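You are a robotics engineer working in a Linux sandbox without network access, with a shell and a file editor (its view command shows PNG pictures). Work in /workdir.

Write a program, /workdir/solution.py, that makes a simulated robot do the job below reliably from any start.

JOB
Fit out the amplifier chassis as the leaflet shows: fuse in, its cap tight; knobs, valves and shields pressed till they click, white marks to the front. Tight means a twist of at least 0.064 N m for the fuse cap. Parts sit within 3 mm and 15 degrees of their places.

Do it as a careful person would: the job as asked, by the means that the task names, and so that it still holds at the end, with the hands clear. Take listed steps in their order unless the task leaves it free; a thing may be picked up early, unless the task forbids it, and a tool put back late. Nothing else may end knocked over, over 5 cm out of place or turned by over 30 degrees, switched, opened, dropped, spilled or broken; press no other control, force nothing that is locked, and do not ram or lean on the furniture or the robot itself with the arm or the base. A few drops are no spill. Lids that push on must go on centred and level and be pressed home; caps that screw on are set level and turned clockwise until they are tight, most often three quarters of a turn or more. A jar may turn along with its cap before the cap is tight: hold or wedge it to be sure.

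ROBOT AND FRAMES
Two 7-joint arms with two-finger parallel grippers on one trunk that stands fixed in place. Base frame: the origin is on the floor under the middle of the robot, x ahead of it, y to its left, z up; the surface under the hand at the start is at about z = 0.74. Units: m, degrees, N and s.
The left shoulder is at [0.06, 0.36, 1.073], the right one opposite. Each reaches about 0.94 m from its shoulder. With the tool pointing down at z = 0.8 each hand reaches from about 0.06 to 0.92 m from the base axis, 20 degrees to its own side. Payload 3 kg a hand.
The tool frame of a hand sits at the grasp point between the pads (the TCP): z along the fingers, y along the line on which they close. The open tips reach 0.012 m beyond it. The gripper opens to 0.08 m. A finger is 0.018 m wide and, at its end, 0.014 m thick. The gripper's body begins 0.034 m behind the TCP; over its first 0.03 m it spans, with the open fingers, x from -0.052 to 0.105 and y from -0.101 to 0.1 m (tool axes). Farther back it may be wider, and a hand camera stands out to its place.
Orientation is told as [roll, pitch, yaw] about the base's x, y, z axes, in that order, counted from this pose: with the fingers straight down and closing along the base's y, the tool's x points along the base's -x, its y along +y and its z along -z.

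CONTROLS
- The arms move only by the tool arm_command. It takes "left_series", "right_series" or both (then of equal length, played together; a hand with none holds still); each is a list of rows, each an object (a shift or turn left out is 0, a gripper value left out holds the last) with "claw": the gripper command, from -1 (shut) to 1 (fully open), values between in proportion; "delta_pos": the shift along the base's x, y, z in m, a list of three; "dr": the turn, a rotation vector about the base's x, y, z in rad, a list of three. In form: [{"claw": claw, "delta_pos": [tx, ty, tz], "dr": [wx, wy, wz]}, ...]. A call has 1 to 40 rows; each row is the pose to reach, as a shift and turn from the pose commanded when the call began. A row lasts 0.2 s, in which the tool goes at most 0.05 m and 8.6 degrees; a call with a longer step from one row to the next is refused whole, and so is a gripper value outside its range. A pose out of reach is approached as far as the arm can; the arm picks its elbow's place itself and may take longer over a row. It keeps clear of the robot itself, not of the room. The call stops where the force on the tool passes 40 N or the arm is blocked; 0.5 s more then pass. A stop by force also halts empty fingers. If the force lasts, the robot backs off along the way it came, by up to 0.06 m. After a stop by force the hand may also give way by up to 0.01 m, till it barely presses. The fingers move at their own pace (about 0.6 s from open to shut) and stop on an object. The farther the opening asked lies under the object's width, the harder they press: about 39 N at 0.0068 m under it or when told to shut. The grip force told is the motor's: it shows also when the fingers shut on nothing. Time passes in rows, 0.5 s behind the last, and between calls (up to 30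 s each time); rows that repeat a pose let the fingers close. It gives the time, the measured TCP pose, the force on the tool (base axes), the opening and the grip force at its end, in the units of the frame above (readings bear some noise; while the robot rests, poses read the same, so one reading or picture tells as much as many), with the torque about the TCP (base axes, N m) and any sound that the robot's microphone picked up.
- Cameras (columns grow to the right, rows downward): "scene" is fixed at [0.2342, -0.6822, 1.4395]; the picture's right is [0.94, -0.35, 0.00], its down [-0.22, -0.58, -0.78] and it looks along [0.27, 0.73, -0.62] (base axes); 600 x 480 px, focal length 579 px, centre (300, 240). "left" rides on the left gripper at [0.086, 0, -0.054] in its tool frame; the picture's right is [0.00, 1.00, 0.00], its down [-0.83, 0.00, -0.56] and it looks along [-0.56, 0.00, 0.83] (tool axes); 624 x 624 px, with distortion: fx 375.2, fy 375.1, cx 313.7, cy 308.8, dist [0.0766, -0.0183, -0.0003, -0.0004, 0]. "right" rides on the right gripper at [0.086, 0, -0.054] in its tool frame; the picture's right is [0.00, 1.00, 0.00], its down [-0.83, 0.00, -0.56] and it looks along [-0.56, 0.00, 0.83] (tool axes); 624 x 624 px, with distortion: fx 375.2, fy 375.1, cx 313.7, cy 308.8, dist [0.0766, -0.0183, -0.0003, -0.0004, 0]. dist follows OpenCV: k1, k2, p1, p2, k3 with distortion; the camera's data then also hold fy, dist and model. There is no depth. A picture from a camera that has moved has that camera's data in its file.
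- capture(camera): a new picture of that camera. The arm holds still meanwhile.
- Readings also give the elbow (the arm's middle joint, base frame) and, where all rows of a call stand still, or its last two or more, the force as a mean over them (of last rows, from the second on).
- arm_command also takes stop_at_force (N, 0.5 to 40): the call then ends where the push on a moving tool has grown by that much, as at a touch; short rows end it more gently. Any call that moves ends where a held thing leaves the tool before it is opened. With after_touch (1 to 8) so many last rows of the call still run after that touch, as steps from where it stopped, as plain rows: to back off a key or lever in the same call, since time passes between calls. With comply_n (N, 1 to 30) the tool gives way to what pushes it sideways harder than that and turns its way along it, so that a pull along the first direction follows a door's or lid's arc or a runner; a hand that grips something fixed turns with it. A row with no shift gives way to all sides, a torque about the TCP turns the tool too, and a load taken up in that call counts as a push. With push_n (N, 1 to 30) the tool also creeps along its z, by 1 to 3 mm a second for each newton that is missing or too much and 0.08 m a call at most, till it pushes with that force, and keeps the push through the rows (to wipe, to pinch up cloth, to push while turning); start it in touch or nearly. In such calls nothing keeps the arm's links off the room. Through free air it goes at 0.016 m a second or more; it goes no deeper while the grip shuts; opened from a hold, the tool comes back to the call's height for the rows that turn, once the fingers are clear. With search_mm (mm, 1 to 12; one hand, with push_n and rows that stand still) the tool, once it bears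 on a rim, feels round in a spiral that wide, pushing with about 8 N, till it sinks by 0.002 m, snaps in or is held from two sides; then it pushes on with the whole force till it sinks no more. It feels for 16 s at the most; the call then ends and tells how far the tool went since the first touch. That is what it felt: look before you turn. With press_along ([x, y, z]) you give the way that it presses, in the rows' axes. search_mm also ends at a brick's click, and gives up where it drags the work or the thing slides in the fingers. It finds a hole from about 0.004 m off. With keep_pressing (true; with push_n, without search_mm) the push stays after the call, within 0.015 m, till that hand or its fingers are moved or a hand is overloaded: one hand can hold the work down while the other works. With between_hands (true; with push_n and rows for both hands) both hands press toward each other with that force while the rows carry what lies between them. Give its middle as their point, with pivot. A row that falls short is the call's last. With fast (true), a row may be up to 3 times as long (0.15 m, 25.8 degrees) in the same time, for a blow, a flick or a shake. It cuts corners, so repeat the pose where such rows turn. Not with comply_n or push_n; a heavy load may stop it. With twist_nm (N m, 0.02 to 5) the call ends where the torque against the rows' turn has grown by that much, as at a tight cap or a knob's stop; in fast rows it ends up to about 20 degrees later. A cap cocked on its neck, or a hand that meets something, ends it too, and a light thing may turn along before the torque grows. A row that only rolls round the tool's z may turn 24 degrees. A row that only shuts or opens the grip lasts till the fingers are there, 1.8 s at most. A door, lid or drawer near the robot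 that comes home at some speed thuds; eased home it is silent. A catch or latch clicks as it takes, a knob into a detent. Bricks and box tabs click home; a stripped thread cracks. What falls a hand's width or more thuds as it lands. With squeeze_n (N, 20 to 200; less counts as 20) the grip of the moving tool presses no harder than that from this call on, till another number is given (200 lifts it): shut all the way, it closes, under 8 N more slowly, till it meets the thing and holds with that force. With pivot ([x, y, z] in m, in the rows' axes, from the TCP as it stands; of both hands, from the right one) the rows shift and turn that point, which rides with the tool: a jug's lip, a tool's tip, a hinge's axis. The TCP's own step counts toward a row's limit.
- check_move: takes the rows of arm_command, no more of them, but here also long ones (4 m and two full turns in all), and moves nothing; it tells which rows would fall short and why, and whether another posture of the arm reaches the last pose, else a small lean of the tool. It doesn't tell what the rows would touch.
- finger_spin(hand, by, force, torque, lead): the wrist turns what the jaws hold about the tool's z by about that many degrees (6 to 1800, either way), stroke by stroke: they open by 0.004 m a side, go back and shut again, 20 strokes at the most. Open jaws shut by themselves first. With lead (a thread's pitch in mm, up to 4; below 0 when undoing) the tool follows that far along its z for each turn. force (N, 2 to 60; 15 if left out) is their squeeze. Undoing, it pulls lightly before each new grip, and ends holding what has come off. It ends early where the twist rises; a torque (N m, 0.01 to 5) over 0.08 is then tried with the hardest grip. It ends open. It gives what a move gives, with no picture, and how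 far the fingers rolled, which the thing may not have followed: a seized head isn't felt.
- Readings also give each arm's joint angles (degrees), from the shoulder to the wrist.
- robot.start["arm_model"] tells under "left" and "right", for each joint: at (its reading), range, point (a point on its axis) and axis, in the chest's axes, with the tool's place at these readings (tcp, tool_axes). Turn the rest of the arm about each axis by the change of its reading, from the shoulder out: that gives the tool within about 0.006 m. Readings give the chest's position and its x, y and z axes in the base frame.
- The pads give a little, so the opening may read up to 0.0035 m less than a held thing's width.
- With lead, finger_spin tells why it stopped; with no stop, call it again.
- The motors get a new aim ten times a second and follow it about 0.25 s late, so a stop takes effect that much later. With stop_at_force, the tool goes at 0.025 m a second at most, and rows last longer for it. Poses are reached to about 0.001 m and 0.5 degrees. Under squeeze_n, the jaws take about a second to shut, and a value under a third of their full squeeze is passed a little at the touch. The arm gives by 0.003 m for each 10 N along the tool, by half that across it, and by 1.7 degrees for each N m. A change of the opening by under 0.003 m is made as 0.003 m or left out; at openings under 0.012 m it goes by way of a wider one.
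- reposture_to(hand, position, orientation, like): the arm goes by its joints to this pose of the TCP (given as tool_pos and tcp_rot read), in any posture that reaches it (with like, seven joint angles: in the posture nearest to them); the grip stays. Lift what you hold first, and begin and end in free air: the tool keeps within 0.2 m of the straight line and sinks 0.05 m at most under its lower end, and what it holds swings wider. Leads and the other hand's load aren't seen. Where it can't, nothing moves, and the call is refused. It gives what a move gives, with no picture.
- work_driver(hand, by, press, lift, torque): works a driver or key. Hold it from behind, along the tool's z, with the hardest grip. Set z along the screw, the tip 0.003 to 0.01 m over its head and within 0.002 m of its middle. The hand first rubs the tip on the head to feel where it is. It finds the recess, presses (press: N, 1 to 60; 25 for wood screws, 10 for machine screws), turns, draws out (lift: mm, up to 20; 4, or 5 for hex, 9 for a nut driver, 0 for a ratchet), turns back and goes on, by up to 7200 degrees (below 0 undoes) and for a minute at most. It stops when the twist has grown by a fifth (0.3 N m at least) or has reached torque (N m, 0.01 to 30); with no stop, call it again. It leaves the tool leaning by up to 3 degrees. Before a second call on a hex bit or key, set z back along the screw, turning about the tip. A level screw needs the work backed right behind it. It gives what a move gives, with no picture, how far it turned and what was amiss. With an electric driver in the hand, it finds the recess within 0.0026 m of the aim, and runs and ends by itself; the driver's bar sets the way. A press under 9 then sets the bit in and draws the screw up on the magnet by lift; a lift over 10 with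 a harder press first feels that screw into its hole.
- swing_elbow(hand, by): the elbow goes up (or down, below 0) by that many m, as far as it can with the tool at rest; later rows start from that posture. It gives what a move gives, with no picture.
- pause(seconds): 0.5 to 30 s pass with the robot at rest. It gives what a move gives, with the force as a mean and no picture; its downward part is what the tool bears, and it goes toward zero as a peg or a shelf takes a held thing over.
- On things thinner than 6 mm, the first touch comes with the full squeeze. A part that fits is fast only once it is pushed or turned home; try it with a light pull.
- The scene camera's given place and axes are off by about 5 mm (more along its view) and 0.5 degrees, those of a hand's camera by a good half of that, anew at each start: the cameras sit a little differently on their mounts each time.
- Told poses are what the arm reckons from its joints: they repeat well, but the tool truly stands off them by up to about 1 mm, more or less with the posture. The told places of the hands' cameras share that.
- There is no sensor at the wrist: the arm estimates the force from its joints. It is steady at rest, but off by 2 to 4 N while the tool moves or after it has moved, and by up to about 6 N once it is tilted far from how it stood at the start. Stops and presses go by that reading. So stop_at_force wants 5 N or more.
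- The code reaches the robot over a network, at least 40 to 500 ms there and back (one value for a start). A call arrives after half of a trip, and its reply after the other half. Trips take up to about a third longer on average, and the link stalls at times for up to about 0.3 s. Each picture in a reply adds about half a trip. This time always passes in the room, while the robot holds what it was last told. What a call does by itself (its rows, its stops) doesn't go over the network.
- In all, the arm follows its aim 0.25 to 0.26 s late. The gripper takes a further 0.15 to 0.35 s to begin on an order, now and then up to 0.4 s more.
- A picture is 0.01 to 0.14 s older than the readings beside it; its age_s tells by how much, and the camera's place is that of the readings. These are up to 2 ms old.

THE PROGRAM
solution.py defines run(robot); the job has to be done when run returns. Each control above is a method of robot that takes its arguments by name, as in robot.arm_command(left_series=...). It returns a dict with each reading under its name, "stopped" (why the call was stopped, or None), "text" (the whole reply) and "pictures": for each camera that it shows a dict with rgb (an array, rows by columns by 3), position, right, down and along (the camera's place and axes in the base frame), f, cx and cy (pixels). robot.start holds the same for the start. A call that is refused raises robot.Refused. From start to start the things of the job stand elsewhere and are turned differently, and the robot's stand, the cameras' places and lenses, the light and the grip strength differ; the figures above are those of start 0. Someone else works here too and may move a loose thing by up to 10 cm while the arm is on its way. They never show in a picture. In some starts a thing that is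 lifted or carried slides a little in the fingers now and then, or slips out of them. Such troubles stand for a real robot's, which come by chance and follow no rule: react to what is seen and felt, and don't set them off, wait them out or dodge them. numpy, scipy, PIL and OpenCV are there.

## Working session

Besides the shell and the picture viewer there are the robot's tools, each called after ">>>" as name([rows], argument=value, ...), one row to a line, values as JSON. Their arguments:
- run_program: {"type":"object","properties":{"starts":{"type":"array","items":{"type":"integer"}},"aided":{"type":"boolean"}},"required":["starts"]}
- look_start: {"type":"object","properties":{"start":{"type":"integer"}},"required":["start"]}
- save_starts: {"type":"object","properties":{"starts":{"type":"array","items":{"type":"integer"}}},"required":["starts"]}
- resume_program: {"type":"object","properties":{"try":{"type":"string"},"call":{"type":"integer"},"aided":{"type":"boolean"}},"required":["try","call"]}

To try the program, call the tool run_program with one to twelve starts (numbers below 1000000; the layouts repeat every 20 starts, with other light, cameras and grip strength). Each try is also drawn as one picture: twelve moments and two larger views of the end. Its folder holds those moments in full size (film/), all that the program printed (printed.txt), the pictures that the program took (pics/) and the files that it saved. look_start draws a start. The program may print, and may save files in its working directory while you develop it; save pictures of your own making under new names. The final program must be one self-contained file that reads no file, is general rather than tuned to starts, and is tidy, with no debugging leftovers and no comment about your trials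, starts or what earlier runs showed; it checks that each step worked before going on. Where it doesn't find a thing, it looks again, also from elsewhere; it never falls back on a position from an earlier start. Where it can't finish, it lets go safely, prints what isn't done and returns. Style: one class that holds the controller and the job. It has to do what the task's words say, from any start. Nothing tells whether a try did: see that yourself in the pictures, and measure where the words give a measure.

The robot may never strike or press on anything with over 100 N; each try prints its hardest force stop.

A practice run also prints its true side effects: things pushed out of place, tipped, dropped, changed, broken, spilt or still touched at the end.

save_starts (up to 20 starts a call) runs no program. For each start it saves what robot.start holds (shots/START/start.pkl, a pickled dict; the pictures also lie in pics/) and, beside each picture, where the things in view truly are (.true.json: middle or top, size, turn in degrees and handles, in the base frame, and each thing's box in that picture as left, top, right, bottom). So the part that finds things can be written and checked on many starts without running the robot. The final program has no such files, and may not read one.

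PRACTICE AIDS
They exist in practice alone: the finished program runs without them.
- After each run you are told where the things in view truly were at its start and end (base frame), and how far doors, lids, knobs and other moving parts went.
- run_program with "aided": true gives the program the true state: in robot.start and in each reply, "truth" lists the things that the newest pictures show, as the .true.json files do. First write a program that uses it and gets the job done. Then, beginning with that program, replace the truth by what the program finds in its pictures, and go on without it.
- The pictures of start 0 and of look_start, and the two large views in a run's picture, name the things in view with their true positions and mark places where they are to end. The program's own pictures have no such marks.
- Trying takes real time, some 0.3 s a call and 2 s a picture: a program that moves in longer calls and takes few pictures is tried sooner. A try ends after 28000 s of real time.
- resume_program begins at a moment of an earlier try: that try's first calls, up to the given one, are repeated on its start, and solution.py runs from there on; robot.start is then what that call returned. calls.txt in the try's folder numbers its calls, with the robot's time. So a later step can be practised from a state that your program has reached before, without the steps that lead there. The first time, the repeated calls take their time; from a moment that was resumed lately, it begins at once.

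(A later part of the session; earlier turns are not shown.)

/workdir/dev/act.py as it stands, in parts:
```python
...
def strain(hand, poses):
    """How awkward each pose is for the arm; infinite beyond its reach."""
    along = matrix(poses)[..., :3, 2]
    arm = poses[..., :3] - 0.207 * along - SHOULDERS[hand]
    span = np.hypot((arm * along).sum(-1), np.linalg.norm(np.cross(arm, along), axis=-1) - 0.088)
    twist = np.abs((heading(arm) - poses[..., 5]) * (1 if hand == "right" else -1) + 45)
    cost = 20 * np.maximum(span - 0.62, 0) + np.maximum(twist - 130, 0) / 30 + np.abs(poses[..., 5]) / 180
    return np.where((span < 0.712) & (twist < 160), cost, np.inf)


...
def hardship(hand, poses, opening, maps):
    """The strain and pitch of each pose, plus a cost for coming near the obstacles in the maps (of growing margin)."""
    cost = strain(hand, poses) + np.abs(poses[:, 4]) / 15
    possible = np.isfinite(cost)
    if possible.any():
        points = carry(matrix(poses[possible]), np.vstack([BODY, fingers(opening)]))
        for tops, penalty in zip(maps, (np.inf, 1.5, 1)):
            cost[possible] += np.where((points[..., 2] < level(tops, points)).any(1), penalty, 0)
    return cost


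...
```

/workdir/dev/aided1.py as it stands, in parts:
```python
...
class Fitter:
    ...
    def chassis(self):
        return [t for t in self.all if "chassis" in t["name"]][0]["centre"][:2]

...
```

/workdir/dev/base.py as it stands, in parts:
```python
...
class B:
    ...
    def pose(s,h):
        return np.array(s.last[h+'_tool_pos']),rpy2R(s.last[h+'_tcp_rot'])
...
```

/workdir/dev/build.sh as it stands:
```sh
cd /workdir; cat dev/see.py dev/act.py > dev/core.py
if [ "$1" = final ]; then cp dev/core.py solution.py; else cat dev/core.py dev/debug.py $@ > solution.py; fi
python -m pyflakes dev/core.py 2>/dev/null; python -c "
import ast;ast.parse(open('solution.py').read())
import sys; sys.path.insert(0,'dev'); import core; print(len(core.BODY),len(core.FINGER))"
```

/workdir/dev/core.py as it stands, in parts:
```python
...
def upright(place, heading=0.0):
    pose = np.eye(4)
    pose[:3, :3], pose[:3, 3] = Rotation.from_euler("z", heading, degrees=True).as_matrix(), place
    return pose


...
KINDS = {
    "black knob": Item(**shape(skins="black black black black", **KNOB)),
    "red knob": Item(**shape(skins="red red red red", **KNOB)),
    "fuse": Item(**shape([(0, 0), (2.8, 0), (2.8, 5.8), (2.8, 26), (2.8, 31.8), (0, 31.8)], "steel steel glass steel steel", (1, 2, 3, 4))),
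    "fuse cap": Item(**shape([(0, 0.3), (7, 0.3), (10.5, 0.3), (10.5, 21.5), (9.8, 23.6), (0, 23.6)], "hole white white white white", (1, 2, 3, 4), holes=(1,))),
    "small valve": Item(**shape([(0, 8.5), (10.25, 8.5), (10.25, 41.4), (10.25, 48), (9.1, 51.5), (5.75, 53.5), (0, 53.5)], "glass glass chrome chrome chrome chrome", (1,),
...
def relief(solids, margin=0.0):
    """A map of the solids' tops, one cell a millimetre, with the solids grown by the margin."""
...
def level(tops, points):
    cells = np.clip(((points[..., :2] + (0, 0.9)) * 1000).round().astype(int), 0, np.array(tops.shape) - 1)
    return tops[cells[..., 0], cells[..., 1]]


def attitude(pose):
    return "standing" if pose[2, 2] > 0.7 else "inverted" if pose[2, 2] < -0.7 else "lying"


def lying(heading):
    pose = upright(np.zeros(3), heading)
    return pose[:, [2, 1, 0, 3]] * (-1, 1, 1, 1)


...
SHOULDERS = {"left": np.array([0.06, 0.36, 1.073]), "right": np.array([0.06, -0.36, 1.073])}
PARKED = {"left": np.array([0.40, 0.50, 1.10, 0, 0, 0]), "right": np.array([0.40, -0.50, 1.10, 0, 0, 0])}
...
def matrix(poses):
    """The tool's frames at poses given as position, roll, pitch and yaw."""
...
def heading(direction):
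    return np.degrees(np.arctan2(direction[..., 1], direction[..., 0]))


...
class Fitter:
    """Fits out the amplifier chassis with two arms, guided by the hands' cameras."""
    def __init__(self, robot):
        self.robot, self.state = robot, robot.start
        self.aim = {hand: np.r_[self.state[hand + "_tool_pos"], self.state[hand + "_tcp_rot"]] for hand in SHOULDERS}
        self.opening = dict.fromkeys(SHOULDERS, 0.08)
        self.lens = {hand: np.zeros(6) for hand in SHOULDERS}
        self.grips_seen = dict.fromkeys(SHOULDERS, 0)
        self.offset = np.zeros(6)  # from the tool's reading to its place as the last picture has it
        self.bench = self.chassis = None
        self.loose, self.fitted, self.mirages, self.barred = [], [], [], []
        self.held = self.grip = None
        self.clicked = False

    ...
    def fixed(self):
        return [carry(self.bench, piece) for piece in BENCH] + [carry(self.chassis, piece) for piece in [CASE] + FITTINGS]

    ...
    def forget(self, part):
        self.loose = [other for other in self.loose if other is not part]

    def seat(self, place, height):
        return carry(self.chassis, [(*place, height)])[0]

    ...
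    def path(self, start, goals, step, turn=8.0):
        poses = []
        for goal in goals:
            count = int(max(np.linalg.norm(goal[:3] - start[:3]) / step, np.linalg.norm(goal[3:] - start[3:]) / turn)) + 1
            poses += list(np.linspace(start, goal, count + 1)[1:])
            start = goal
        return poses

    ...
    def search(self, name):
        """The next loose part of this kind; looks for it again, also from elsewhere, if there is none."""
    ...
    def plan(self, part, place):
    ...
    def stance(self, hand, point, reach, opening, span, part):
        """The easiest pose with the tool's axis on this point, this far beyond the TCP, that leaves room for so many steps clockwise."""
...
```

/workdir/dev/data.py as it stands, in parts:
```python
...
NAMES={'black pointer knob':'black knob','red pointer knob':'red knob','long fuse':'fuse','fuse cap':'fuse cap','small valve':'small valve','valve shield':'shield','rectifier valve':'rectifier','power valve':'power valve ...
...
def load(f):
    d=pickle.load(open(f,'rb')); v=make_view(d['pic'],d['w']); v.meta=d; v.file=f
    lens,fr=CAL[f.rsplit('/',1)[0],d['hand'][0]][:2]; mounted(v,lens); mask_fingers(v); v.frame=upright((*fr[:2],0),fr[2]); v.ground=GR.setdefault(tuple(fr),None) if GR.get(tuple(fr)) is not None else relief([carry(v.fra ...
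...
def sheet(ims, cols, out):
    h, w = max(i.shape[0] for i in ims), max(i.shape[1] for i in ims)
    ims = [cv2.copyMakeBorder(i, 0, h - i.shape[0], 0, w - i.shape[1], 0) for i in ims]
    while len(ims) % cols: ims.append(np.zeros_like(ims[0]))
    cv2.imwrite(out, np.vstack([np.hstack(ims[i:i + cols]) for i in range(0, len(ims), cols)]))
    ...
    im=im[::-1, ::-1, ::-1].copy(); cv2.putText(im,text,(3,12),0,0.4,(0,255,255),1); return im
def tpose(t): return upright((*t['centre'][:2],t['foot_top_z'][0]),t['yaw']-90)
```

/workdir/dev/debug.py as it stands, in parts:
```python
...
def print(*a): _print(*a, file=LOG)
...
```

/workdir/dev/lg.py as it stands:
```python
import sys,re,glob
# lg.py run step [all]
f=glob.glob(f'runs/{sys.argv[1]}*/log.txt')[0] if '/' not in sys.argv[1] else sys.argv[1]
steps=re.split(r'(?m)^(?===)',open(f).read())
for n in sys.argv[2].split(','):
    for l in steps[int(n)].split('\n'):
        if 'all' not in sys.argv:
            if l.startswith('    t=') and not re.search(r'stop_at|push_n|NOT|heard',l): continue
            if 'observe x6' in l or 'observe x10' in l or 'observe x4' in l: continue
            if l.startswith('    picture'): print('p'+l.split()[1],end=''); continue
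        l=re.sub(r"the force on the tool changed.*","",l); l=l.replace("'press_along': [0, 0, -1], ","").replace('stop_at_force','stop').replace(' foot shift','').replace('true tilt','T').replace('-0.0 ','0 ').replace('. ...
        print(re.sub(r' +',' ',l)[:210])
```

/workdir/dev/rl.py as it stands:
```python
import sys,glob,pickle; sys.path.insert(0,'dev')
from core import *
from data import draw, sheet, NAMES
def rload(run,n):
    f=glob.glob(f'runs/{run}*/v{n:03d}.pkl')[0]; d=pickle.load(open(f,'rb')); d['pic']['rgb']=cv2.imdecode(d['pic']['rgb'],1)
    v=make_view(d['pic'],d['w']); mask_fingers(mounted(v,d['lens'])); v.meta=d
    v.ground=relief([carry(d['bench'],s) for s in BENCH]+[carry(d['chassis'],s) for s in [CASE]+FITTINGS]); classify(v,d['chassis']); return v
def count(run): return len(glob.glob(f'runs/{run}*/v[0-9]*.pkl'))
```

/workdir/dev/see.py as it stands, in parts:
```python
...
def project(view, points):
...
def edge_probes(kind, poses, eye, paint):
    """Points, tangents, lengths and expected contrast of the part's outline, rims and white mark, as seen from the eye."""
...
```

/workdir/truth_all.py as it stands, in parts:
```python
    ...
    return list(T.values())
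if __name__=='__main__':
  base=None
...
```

```bash
cd /workdir && cat > dev/p1.py <<'E'
import sys,glob,json,time,pickle; sys.path.insert(0,'dev')
from core import *
from data import NAMES
cv2.setNumThreads(1)
def pp(pose): return f"[{' '.join(f'{1000*v:.0f}' for v in pose[:3])}|{pose[4]:.0f} {pose[5]:.0f}]"
class R:
    start={h+k:v for h in SHOULDERS for k,v in (("_tool_pos",PARKED[h][:3]),("_tcp_rot",np.zeros(3)))}
def scene(l,head):
    T=[]
    for f in glob.glob(f'shots/{l}/pics/*.true.json'):
        d=json.load(open(f)); d=d if isinstance(d,list) else d.get('things',d)
        T+=[t for t in d if not any(t['name']==o['name'] and np.linalg.norm(np.subtract(t['centre'],o['centre']))<0.005 for o in T)]
    me=Fitter(R); me.reachable=lambda *a:True
    c=[t for t in T if 'chassis' in t['name']][0]['centre']; me.chassis=me.bench=upright((*c[:2],0))
    for t in T:
        if t['name'] in NAMES:
            n=NAMES[t['name']]; k=KINDS[n]
            if t['tilt']>45: p=lying(head); p[:3,3]=np.array(t['centre'])-p[:3,2]*k.length/2
            else: p=upright((*t['centre'][:2],t['foot_top_z'][0]),t['yaw']-90)
            me.loose.append(Item(name=n,kind=k,pose=p))
    return me
def play(me,name,place,only=None):
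    out=[]; t0=time.time()
    parts=[p for p in me.loose if p.name==name]
    if not parts: return
    part=me.search(name)
    if only is None or attitude(part.pose)!='standing':
        for _ in range(4):
            tr=me.plan(part,place)
            if not tr: out.append('NONE'); break
            out.append(f"{tr.hand[0]} {tr.cost:.1f} {pp(tr.take)}>{pp(tr.put)}")
            part.pose=matrix(tr.put)@tr.grip
            if tr.final: break
            if tr.way=='standing': part.pose=upright(np.r_[part.pose[:2,3],level(relief(me.fixed()),part.pose[:3,3])],heading(part.pose[:3,0]))
        if tr and name!='fuse':
            me.aim[tr.hand]=tr.put; me.held=None
            k=part.kind
            st=me.stance(tr.hand,me.seat(place,k.home+k.grip),0,0.029,6,part) if name=='fuse cap' else me.stance(tr.hand,me.seat(place,k.release+k.length),0.013,0,0,part)
            if st is None or st[4]: out.append('stance '+('NONE' if st is None else pp(st)))
        if len(out)>1 or not tr or tr.cost>3.5: print('  ',name,place,f'{time.time()-t0:.0f}s',' ; '.join(out),flush=True)
    part.pose=upright(me.seat(place,part.kind.home),180); me.forget(part); me.fitted.append(part)
if __name__=='__main__':
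  for l in map(int,sys.argv[2:]):
    for i,head in enumerate(map(float,sys.argv[1].split(','))):
        me=scene(l,head)
        if i and all(attitude(p.pose)=='standing' for p in me.loose): break
        print('layout',l,me.chassis[:2,3],head,len(me.loose),flush=True)
        for name,k in KINDS.items():
            for place in k.places: play(me,name,place,i or None)
E
(python dev/p1.py 90 0 1 2 3 4 5 6 7 8 9 > /tmp/pa.txt 2>&1 &) ; python dev/p1.py 90 10 11 12 13 14 15 16 17 18 19 > /tmp/pb.txt 2>&1; sleep 20; cat /tmp/pa.txt /tmp/pb.txt | cut -c1-200
```

```text
layout 0 [0.59 0.07] 90.0 15
   fuse (-0.006, -0.075) 1s r 5.2 [465 -235 780|0 30]>[584 -5 836|0 0]
   fuse cap (-0.006, -0.075) 2s r 9.2 [527 -297 758|35 90]>[422 70 770|-55 0] ; l 1.0 [430 70 770|0 0]>[584 -5 837|0 0]
   shield (-0.006, 0.11) 4s l 6.8 [442 410 767|-35 -90]>[433 325 803|55 0] ; l 1.2 [430 325 803|0 0]>[584 180 856|0 -30]
layout 1 [0.49 0.07] 90.0 14
   black knob (-0.055, 0.0) 0s r 6.9 [362 1 766|15 160]>[435 70 822|15 37]
   shield (-0.006, 0.11) 4s l 6.8 [421 411 767|-35 -90]>[333 325 803|55 0] ; l 1.2 [330 325 803|0 0]>[484 180 856|0 -30]
layout 2 [ 0.69 -0.08] 90.0 15
   black knob (-0.055, 0.11) 2s l 6.2 [548 -2 767|-25 40]>[525 5 767|-25 0] ; r 3.1 [525 5 766|0 -10]>[635 30 822|0 162]
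   black knob (-0.055, 0.055) 0s r 3.8 [550 -160 766|0 20]>[635 -25 822|0 -15]
   fuse (-0.006, -0.075) 0s r 5.2 [565 -385 780|0 30]>[684 -155 836|0 0]
   fuse cap (-0.006, -0.075) 0s r 3.8 [565 -208 770|0 30]>[684 -155 837|0 0]
   shield (-0.006, 0.055) 1s l 1.8 [680 220 803|0 0]>[684 -25 856|0 -30] ; stance [683 -24 876|-5 -30]
   shield (-0.006, 0.11) 4s l 6.8 [559 226 767|-35 -90]>[533 175 803|55 0] ; l 1.2 [530 175 803|0 0]>[684 30 856|0 -30]
   power valve (0.048, 0.058) 0s r 1.0 [635 -308 838|0 0]>[738 -22 891|0 0] ; stance [737 -22 916|-5 0]
   power valve (0.048, 0.003) 0s r 1.0 [705 -308 838|0 -30]>[738 -77 891|0 -50] ; stance [737 -77 916|-5 0]
layout 3 [0.59 0.12] 90.0 14
   black knob (-0.055, 0.11) 0s l 3.9 [440 136 766|-10 -30]>[535 230 822|-10 36]
   fuse cap (-0.006, -0.075) 3s r 2.4 [485 -247 755|0 -90]>[409 120 764|0 0] ; r 6.3 [409 120 767|-45 0]>[597 -173 770|45 -20] ; r 3.7 [590 -170 770|-5 130]>[584 45 837|-5 0]
layout 4 [ 0.64 -0.08] 90.0 15
   fuse (-0.006, -0.075) 0s r 5.2 [515 -385 780|0 30]>[634 -155 836|0 0]
layout 5 [0.49 0.02] 90.0 14
layout 6 [0.59 0.02] 90.0 15
   black knob (-0.055, 0.0) 0s r 5.4 [465 -53 766|15 160]>[535 20 822|15 15]
   fuse (-0.006, -0.075) 1s r 5.2 [465 -285 780|0 30]>[584 -55 836|0 0]
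   fuse cap (-0.006, -0.075) 3s r 7.8 [579 -346 758|35 90]>[422 20 770|-55 0] ; l 1.0 [430 20 770|0 0]>[584 -55 837|0 0]
   shield (-0.006, 0.11) 4s l 6.8 [601 348 767|-35 -90]>[433 275 803|55 0] ; l 1.2 [430 275 803|0 0]>[584 130 856|0 -30]
layout 7 [ 0.64 -0.03] 90.0 15
   fuse (-0.006, -0.075) 0s r 5.2 [515 -335 780|0 30]>[634 -105 836|0 0]
   fuse cap (-0.006, -0.075) 3s r 0.8 [494 -401 755|0 -90]>[459 -30 764|0 0] ; r 6.4 [459 -30 767|-50 0]>[646 -325 770|40 -40] ; r 3.7 [640 -320 770|-5 130]>[634 -105 837|-5 0]
layout 8 [0.64 0.07] 90.0 15
   black knob (-0.055, 0.11) 0s l 3.7 [500 160 766|0 -20]>[585 180 822|0 -20]
   fuse (-0.006, -0.075) 1s r 5.2 [515 -235 780|0 30]>[634 -5 836|0 0]
   shield (-0.006, 0.11) 2s l 6.8 [522 378 767|-35 -90]>[483 325 803|55 0] ; l 1.2 [480 325 803|0 0]>[634 180 856|0 -30]
layout 9 [ 0.74 -0.03] 90.0 15
   black knob (-0.055, 0.11) 0s l 5.5 [585 -109 766|0 -210]>[685 80 822|0 17]
   fuse (-0.006, -0.075) 0s r 5.5 [615 -335 780|0 30]>[734 -105 836|0 0]
   small valve (-0.006, 0.055) 0s l 1.1 [670 195 797|0 0]>[734 25 849|0 30] ; stance [733 25 870|-5 0]
   small valve (-0.006, 0.11) 0s l 1.6 [730 195 797|0 0]>[734 80 849|0 -15] ; stance [733 80 870|-5 -10]
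   shield (-0.006, 0.055) 1s l 2.1 [730 270 803|0 0]>[734 25 856|0 -30] ; stance [732 26 876|-10 -30]
   shield (-0.006, 0.11) 3s l 6.8 [592 297 767|45 90]>[577 -30 803|-45 0] ; l 1.7 [580 -30 803|0 0]>[734 80 856|0 -30] ; stance [733 80 876|-5 -20]
   rectifier (0.048, -0.052) 0s r 2.1 [615 -258 822|0 30]>[788 -82 875|0 65] ; stance [786 -83 900|-10 20]
   power valve (0.048, 0.058) 0s r 3.1 [685 -258 838|-10 0]>[788 28 891|-10 0] ; stance [786 28 916|-10 0]
   power valve (0.048, 0.003) 0s r 2.8 [755 -258 838|-5 60]>[788 -27 891|-5 40] ; stance [784 -29 915|-20 20]
layout 10 [0.59 0.02] 90.0 15
   fuse (-0.006, -0.075) 1s r 5.2 [465 -285 780|0 30]>[584 -55 836|0 0]
   fuse cap (-0.006, -0.075) 4s r 1.4 [575 -338 764|0 90]>[414 33 773|0 140] ; r 7.0 [414 33 767|-45 -40]>[597 -273 770|45 -20] ; r 3.7 [590 -270 770|-5 130]>[584 -55 837|-5 0]
layout 11 [0.69 0.07] 90.0 15
   black knob (-0.055, 0.11) 2s l 4.8 [546 0 766|-15 30]>[525 -5 766|-15 0] ; l 2.4 [525 -5 766|-5 30]>[635 180 822|-5 -59]
   fuse (-0.006, -0.075) 1s r 5.5 [565 -235 780|0 30]>[684 -5 836|0 0]
   fuse cap (-0.006, -0.075) 3s r 1.8 [570 -291 763|5 -90]>[509 70 772|5 0] ; r 6.5 [509 70 767|-50 0]>[634 -227 770|40 -60] ; r 4.2 [630 -220 770|-20 70]>[684 -5 837|-20 0]
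   shield (-0.006, 0.11) 2s l 6.8 [546 413 767|-35 -90]>[533 325 803|55 0] ; l 1.2 [530 325 803|0 0]>[684 180 856|0 -30]
   rectifier (0.048, -0.052) 0s r 2.0 [565 -158 822|0 30]>[738 18 875|0 65] ; stance [736 17 900|-10 30]
   power valve (0.048, 0.003) 0s r 2.9 [705 -158 838|-5 60]>[738 73 891|-5 40] ; stance [734 71 915|-20 30]
layout 12 [0.59 0.07] 90.0 15
   black knob (-0.055, 0.055) 0s r 4.9 [466 150 766|-5 0]>[535 125 822|-5 125]
   fuse (-0.006, -0.075) 1s r 5.2 [465 -235 780|0 30]>[584 -5 836|0 0]
layout 13 [0.64 0.12] 90.0 14
layout 14 [0.59 0.02] 90.0 15
   fuse (-0.006, -0.075) 0s r 5.2 [465 -285 780|0 30]>[584 -55 836|0 0]
   shield (-0.006, 0.11) 3s l 6.8 [444 327 767|-35 -90]>[433 275 803|55 0] ; l 1.2 [430 275 803|0 0]>[584 130 856|0 -30]
layout 15 [ 0.69 -0.03] 90.0 15
   black knob (-0.055, 0.0) 0s r 3.8 [553 -10 766|0 -10]>[635 -30 822|0 117]
   red knob (-0.055, -0.055) 0s r 4.0 [564 -66 766|0 0]>[635 -85 822|0 156]
   fuse (-0.006, -0.075) 0s r 5.2 [565 -335 780|0 30]>[684 -105 836|0 0]
   rectifier (0.048, -0.052) 0s r 1.1 [565 -258 822|0 30]>[738 -82 875|0 65] ; stance [737 -82 900|-5 20]
   power valve (0.048, 0.058) 0s r 1.5 [635 -258 838|0 0]>[738 28 891|0 0] ; stance [737 28 916|-5 0]
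   power valve (0.048, 0.003) 0s r 1.5 [705 -258 838|0 -30]>[738 -27 891|0 -50] ; stance [737 -27 916|-5 0]
layout 16 [ 0.49 -0.08] 90.0 15
   fuse (-0.006, -0.075) 1s r 5.2 [365 -385 780|0 30]>[484 -155 836|0 0]
   fuse cap (-0.006, -0.075) 0s NONE
   shield (-0.006, 0.11) 4s l 6.8 [364 258 767|-35 -90]>[333 175 803|55 0] ; l 1.2 [330 175 803|0 0]>[484 30 856|0 -30]
layout 17 [0.64 0.07] 90.0 15
   fuse (-0.006, -0.075) 1s r 5.2 [515 -235 780|0 30]>[634 -5 836|0 0]
   shield (-0.006, 0.11) 3s l 6.8 [567 412 767|-35 -90]>[483 325 803|55 0] ; l 1.2 [480 325 803|0 0]>[634 180 856|0 -30]
layout 18 [0.59 0.02] 90.0 15
   black knob (-0.055, 0.11) 0s r 6.6 [468 104 766|0 0]>[535 130 822|0 111]
   black knob (-0.055, 0.055) 0s r 3.9 [468 54 766|-10 -10]>[535 75 822|-10 94]
   fuse (-0.006, -0.075) 1s r 5.2 [465 -285 780|0 30]>[584 -55 836|0 0]
layout 19 [0.64 0.12] 90.0 14
```

```bash
cd /workdir && python - <<'E'
s=open('dev/act.py').read()
def rep(a,b,n=1):
    global s
    assert s.count(a)==n,(a,s.count(a)); s=s.replace(a,b)
rep('''    cost = strain(hand, poses) + np.abs(poses[:, 4]) / 15
''','''    cost = strain(hand, poses) + np.abs(poses[:, 4]) / 25 + (poses[:, 4] / 30) ** 2
''')
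rep('''    return np.where((span < 0.712)''','''    return np.where((span < 0.712)''')
open('dev/act.py','w').write(s)
E
sh dev/build.sh
```

```text
1125 168
```

>>> run_program(starts=[160,176], aided=true)

```text
start 160: the program ran to its end; ended at 848 s after 515 calls; force stops 0; side effects: none; picture: runs/024_start160/film.png
truly, at the start (base frame, m): long fuse middle [0.465, -0.235, 0.765], turned -90.0 degrees; black pointer knob middle [0.45, 0.16, 0.757], turned -90.0 degrees; black pointer knob middle [0.45, -0.01, 0.757], turned -55.0 degrees; black pointer knob middle [0.45, 0.103, 0.757], turned -120.0 degrees; red pointer knob middle [0.45, 0.046, 0.757], turned -80.0 degrees; small valve middle [0.46, 0.295, 0.779], turned -90.0 degrees; valve shield middle [0.442, 0.386, 0.764], turned 11.0 degrees; small valve middle [0.52, 0.295, 0.779], turned -120.0 degrees; valve shield middle [0.52, 0.37, 0.779], turned -90.0 degrees; small valve middle [0.58, 0.295, 0.779], turned -75.0 degrees; valve shield middle [0.58, 0.37, 0.779], turned -90.0 degrees; power valve middle [0.605, -0.158, 0.8], turned -70.0 degrees; power valve middle [0.535, -0.158, 0.8], turned -90.0 degrees; rectifier valve middle [0.465, -0.158, 0.792], turned -125.0 degrees; fuse cap middle [0.527, -0.306, 0.75], turned 178.0 degrees; amplifier chassis middle [0.59, 0.07, 0.806], turned -90.0 degrees
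truly, at the end (base frame, m): black pointer knob middle [0.535, 0.125, 0.813], turned -91.0 degrees; black pointer knob middle [0.535, 0.18, 0.813], turned -91.0 degrees; black pointer knob middle [0.535, 0.07, 0.813], turned -90.0 degrees; red pointer knob middle [0.535, 0.015, 0.813], turned -90.0 degrees; small valve middle [0.584, 0.07, 0.83], turned -91.0 degrees; valve shield middle [0.584, 0.18, 0.832], turned 169.0 degrees; small valve middle [0.584, 0.125, 0.83], turned -89.0 degrees; valve shield middle [0.584, 0.07, 0.832], turned -90.0 degrees; small valve middle [0.584, 0.18, 0.83], turned -91.0 degrees; valve shield middle [0.584, 0.125, 0.832], turned -121.0 degrees; power valve middle [0.45, 0.069, 0.764], turned -90.0 degrees; power valve middle [0.638, 0.128, 0.853], turned -90.0 degrees; rectifier valve middle [0.638, 0.018, 0.845], turned -84.0 degrees; fuse cap middle [0.584, -0.005, 0.825], turned -113.0 degrees
t=36 stock 15+0; t=330 fuse cap (-0.006, -0.075) ok after 2 plans; t=551 shield (-0.006, 0.11) ok after 3 plans; t=568 slid rectifier [ 0. -0.  0.] lean 0 spin 12; t=577 not seated rectifier; t=604 rectifier (0.048, -0.052) ok after 2 plans; t=658 lay_aside; t=661 slid power valve [-24.2  -0.   -2.2] lean 16 spin 6; t=698 stock 1+14; t=755 stock 1+14; t=811 stock 0+14; t=843 stock 0+14; t=843 power valve (0.048, 0.003) FAILED after 8 plans
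bl bls bl re fu fu sm sm sm sh shs sh re re po po! po! po! | fitted 14 sim 848s real 934s

start 176: the program ran to its end; ended at 778 s after 517 calls; force stops 0; side effects: none; picture: runs/024_start176/film.png
truly, at the start (base frame, m): black pointer knob middle [0.35, 0.01, 0.757], turned -90.0 degrees; black pointer knob middle [0.35, -0.16, 0.757], turned -55.0 degrees; black pointer knob middle [0.35, -0.047, 0.757], turned -120.0 degrees; red pointer knob middle [0.364, -0.12, 0.757], turned -96.0 degrees; small valve middle [0.36, 0.145, 0.779], turned -90.0 degrees; valve shield middle [0.364, 0.234, 0.764], turned -40.0 degrees; small valve middle [0.42, 0.145, 0.779], turned -120.0 degrees; valve shield middle [0.42, 0.22, 0.779], turned -90.0 degrees; small valve middle [0.48, 0.145, 0.779], turned -75.0 degrees; valve shield middle [0.48, 0.22, 0.779], turned -90.0 degrees; power valve middle [0.505, -0.308, 0.8], turned -70.0 degrees; power valve middle [0.435, -0.308, 0.8], turned -90.0 degrees; rectifier valve middle [0.365, -0.308, 0.792], turned -125.0 degrees; fuse cap middle [0.278, -0.301, 0.75], turned -95.0 degrees; amplifier chassis middle [0.49, -0.08, 0.806], turned -90.0 degrees; brown parts board middle [0.45, -0.08, 0.752], turned -90.0 degrees
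truly, at the end (base frame, m): black pointer knob middle [0.435, -0.081, 0.813], turned -90.0 degrees; black pointer knob middle [0.435, 0.029, 0.813], turned -90.0 degrees; black pointer knob middle [0.435, -0.026, 0.813], turned -90.0 degrees; red pointer knob middle [0.435, -0.136, 0.813], turned -90.0 degrees; small valve middle [0.484, -0.081, 0.83], turned -90.0 degrees; valve shield middle [0.484, 0.029, 0.832], turned 164.0 degrees; small valve middle [0.484, -0.026, 0.83], turned -90.0 degrees; valve shield middle [0.484, -0.081, 0.832], turned -91.0 degrees; small valve middle [0.484, 0.029, 0.83], turned -91.0 degrees; valve shield middle [0.484, -0.026, 0.832], turned -69.0 degrees; power valve middle [0.538, -0.078, 0.853], turned -86.0 degrees; power valve middle [0.538, -0.023, 0.853], turned -90.0 degrees; rectifier valve middle [0.538, -0.133, 0.845], turned -94.0 degrees; fuse cap middle [0.484, -0.156, 0.825], turned 147.0 degrees; label feeder middle [0.506, 0.59, 0.777], turned -90.0 degrees
t=32 stock 15+0; t=468 fuse cap (-0.006, -0.075) FAILED after 4 plans; t=506 slid small valve [-0.1 -0.   0. ] lean 0 spin -5; t=679 shield (-0.006, 0.11) ok after 3 plans; t=718 rectifier (0.048, -0.052) ok after 3 plans; t=754 slid power valve [ 4.6 -0.  -0.8] lean -2 spin 3
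bl bl bls re fu fu sm sm sm shs sh sh re po pos | fitted 15 sim 778s real 952s
```

```bash
cd /workdir && python dev/lg.py 024_start160 15 | cut -c1-215 | head -64
```

```text
== power valve (0.048, 0.003)
 plan 3.8s power valve rel [ 14. -228.6 800. ] tilt 0 mark -164 | err [-0.1 -1.3 0. ] T 0 mark -160 right cost 0.9 standing final True [604.9 -159.3 837.5 | 0 0 60.0] -> [638.9 72.3 891 | 0 0 43.7]
p98 observe x1 q 0.80 power valve rel [ 13.1 -227.7 800. ] tilt 0 mark -158 | err [-1. -0.3 -0. ] T 0 mark -160
p99 observe x1 q 0.69 power valve rel [ 13.6 -226.9 800. ] tilt 0 mark -160 | err [-0.5 0.5 -0. ] T 0 mark -160
 observe x2 q 0.74 power valve rel [ 13.3 -227.4 800. ] tilt 0 mark -160 | err [-0.8 -0. -0. ] T 0 mark -160
 t=650.7 r n5 [604.6 -157.7 837.1 | 0 0 60.0] err [-0.1 -0.5 -0.2 | 0.1 -0.2 -0.5] F [2.3, 1.0, 1.1] Tz -0.13 w 0.0425 {'stop': 10} 
p100 took lens -0.04 lean -0.2 power valve rel [ 14.3 -226.7 799.8] tilt 0.4 mark -160 | err [ 0.2 0.6 -1.2] T 0 mark -160
 t=655.9 r n12 [637.7 71.8 914.7 | 0 -0.2 39.2] err [-5 -34.3 72.3 | -0.1 0.1 2.5] F [1.7, 0.0, -0.4] Tz -0.01 w 0.0289 ['right hand out of reach, approached as far as the arm can: row 10 (row 10: joint 1 at it
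 entered False foot 900.3
 t=657 r n4 [637.7 71.8 914.7 | 0 -0.2 39.2] err [-5.2 -34.2 73 | -0.1 0.1 2.6] F [1.7, 1.0, -1.0] Tz -0.04 w 0.0289 ['right hand out of reach, approached as far as the arm can: row 2 (row 2: joint 1 at its end
 entered False foot 901.0
 t=658.1 r n4 [637.7 71.8 914.7 | 0 -0.2 39.2] err [-5.2 -34.2 72.9 | -0.1 0.1 2.6] F [1.6, 1.2, -1.0] Tz -0.04 w 0.0289 ['right hand out of reach, approached as far as the arm can: row 2 (row 2: joint 1 at its
 entered False foot 900.9
p101 track q 0.67 [-24.19 -0. -2.2 ] lean -0.2->15.4 spin 6.1 power valve rel [-151.1 -0.2 819.9] tilt 15.7 mark 134 | err [10.8 -0.9 -0.1] T 0 mark 141
 t=665.2 r n8 [426.9 70.1 835.2 | 0 15.4 0.0] err [-0.5 -0.1 0.8 | 0.2 0.1 -0.2] F [1.7, 0.0, 0.6] Tz 0.15 w 0.0289 {'stop': 5} 
 plan 3.9s power valve rel [-162.5 0.5 798.5] tilt 0 mark 134 | err [-21.6 0.8 34.5] T 91 mark -180 left cost 0.4 standing final True [428.4 69.8 836 | 0 0 0.0] -> [638.9 72.3 891 | 0 0 45.6]
p102 observe x1 q 0.48 power valve rel [-167.1 -1.4 798.5] tilt 0 mark 146 | err [-26.2 -1. 34.5] T 91 mark -180
p103 observe x1 q 0.22 power valve rel [-171.5 -1. 798.5] tilt 0 mark 148 | err [-30.5 -0.6 34.5] T 91 mark -180
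p104p105p106p107p108p109 stock 7s: 1 loose
 plan 8.6s power valve rel [-139.2 -0.7 764.1] tilt 90.7 mark 178 | err [ 1.7 -0.4 0.1] T 91 mark -180 left cost 8.2 standing final False [414.2 70 767.4 | 0 -45 -2.0] -> [432.8 69.6 836 | 0 45.7 0.0]
p110 observe x1 q 0.68 power valve rel [-135.9 -1.3 764.1] tilt 89.9 mark -0 | err [ 5. -0.9 0.1] T 91 mark -180
p111 observe x1 q 0.66 power valve rel [-138.6 -0.2 763.9] tilt 94 mark -2 | err [ 2.3 0.2 -0.1] T 91 mark -180
 observe x2 q 0.66 power valve rel [-140. -2. 763.6] tilt 94.1 mark -2 | err [ 0.9 -1.7 -0.4] T 91 mark -180
 plan 4.2s power valve rel [-140. -2. 763.6] tilt 94.1 mark -2 | err [ 0.9 -1.7 -0.4] T 91 mark -180 left cost 3.9 lying final False [488.3 65.9 766.5 | 0 -20 -2.1] -> [515.6 334.6 776.8 | 0 -24.1 0.0]
p112 observe x1 q 0.81 power valve rel [-135.7 -1. 761.7] tilt 90.4 mark -1 | err [ 5.2 -0.6 -2.3] T 91 mark -180
p113 observe x1 q 0.62 power valve rel [-134.8 -2.6 761. ] tilt 93 mark -178 | err [ 6.1 -2.3 -3. ] T 91 mark -180
 observe x2 q 0.57 power valve rel [-131.6 -0.9 761.1] tilt 90.6 mark 178 | err [ 9.3 -0.6 -2.9] T 91 mark -180
 plan 5.3s power valve rel [-131.6 -0.9 761.1] tilt 90.6 mark 178 | err [ 9.3 -0.6 -2.9] T 91 mark -180 left cost 8.2 standing final False [421.8 69.7 767.4 | 0 -45 -1.9] -> [435.8 69.6 835.9 | 0 45.6 0.0]
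p114 observe x1 q 0.64 power valve rel [-129.2 -0.9 760.7] tilt 88.4 mark -1 | err [11.7 -0.5 -3.3] T 91 mark -180
p115 observe x1 q 0.29 power valve rel [-128.5 -1.3 761.1] tilt 77.9 mark -3 | err [12.4 -0.9 -2.9] T 91 mark -180
p116p117p118p119p120p121 stock 11s: 1 loose
 plan 7.2s power valve rel [-138.4 -0.2 764.2] tilt 88 mark 178 | err [2.6 0.1 0.2] T 91 mark -180 left cost 7.8 standing final False [415.1 70.3 767.4 | 0 -45 -1.7] -> [430.9 69.6 836.1 | 0 43 0.0]
p122 observe x1 q 0.65 power valve rel [-135.3 -0.7 764.2] tilt 89.8 mark -0 | err [ 5.6 -0.3 0.2] T 91 mark -180
p123 observe x1 q 0.58 power valve rel [-137.4 0.6 763.9] tilt 93.9 mark -1 | err [ 3.6 1. -0.1] T 91 mark -180
 observe x2 q 0.61 power valve rel [-139.7 -0.7 763.8] tilt 93.5 mark -1 | err [ 1.3 -0.4 -0.2] T 91 mark -180
 plan 4.3s power valve rel [-139.7 -0.7 763.8] tilt 93.5 mark -1 | err [ 1.3 -0.4 -0.2] T 91 mark -180 left cost 3.8 lying final False [488.7 68 766.5 | 0 -20 -0.9] -> [515.7 334.6 776.8 | 0 -23.5 0.0]
p124 observe x1 q 0.74 power valve rel [-136.7 -1.2 763. ] tilt 87.9 mark -1 | err [ 4.2 -0.8 -1. ] T 91 mark -180
p125 observe x1 q 0.64 power valve rel [-136.2 -2.2 762.2] tilt 92.7 mark -178 | err [ 4.7 -1.8 -1.8] T 91 mark -180
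 observe x2 q 0.53 power valve rel [-134.6 -0.4 762.1] tilt 87.6 mark 178 | err [ 6.3 -0.1 -1.9] T 91 mark -180
 plan 4.7s power valve rel [-134.6 -0.4 762.1] tilt 87.6 mark 178 | err [ 6.3 -0.1 -1.9] T 91 mark -180 left cost 7.8 standing final False [418.8 70 767.4 | 0 -45 -1.6] -> [432.7 69.6 836.2 | 0 42.6 0.0]
p126 observe x1 q 0.71 power valve rel [-131.8 -1.3 761.9] tilt 89.2 mark 0 | err [ 9.1 -1. -2.1] T 91 mark -180
p127 observe x1 q 0.27 power valve rel [-131. -1.4 762.3] tilt 75.8 mark -2 | err [ 9.9 -1.1 -1.7] T 91 mark -180
p128p129p130p131p132p133 stock 5s: 0 loose
p134p135p136p137p138p139p140p141 stock 1s: 0 loose
Not done: power valve
```

```bash
cd /workdir && grep -m1 "out of reach" runs/024_start160/log.txt | cut -c150-900; cat > dev/v.py <<'E'
from rl import *
# v.py RUN n,n,... [cols] : pictures with the known parts drawn
run=sys.argv[1]; ims=[]
for n in map(int,sys.argv[2].split(',')):
    v=rload(run,n); d=v.meta; im=((v.rgb/255.)**0.8*255*(0.6+0.4*v.free[...,None])).astype(np.uint8).copy()
    L=[(d['held'],v.tool@d['grip'])] if d['grip'] is not None else d['loose']
    for name,pose in L:
        p,t,w,sg=edge_probes(KINDS[name],pose[None],v.eye,True)
        for q,ww in zip(project(v,p[0]),w[0]):
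            if ww>1e-4 and np.abs(q).max()<2000: cv2.circle(im,tuple(q.astype(int)),1,(0,255,0),-1)
    im=im[::-1,::-1,::-1].copy(); cv2.putText(im,str(n),(5,20),0,0.7,(0,255,255),2); ims.append(im)
sc=float(sys.argv[4]) if len(sys.argv)>4 else 0.75
sheet([cv2.resize(i,None,fx=sc,fy=sc,interpolation=cv2.INTER_AREA) for i in ims],int(sys.argv[3]) if len(sys.argv)>3 else 3,'/tmp/v.png')
E
python dev/v.py 024_start160 100,101,110,111,112,113
```

```text
reach, approached as far as the arm can: row 10 (row 10: joint 1 at its end (1 is at the shoulder); short by 0.034 m and 3.0 degrees)'] NOT
```

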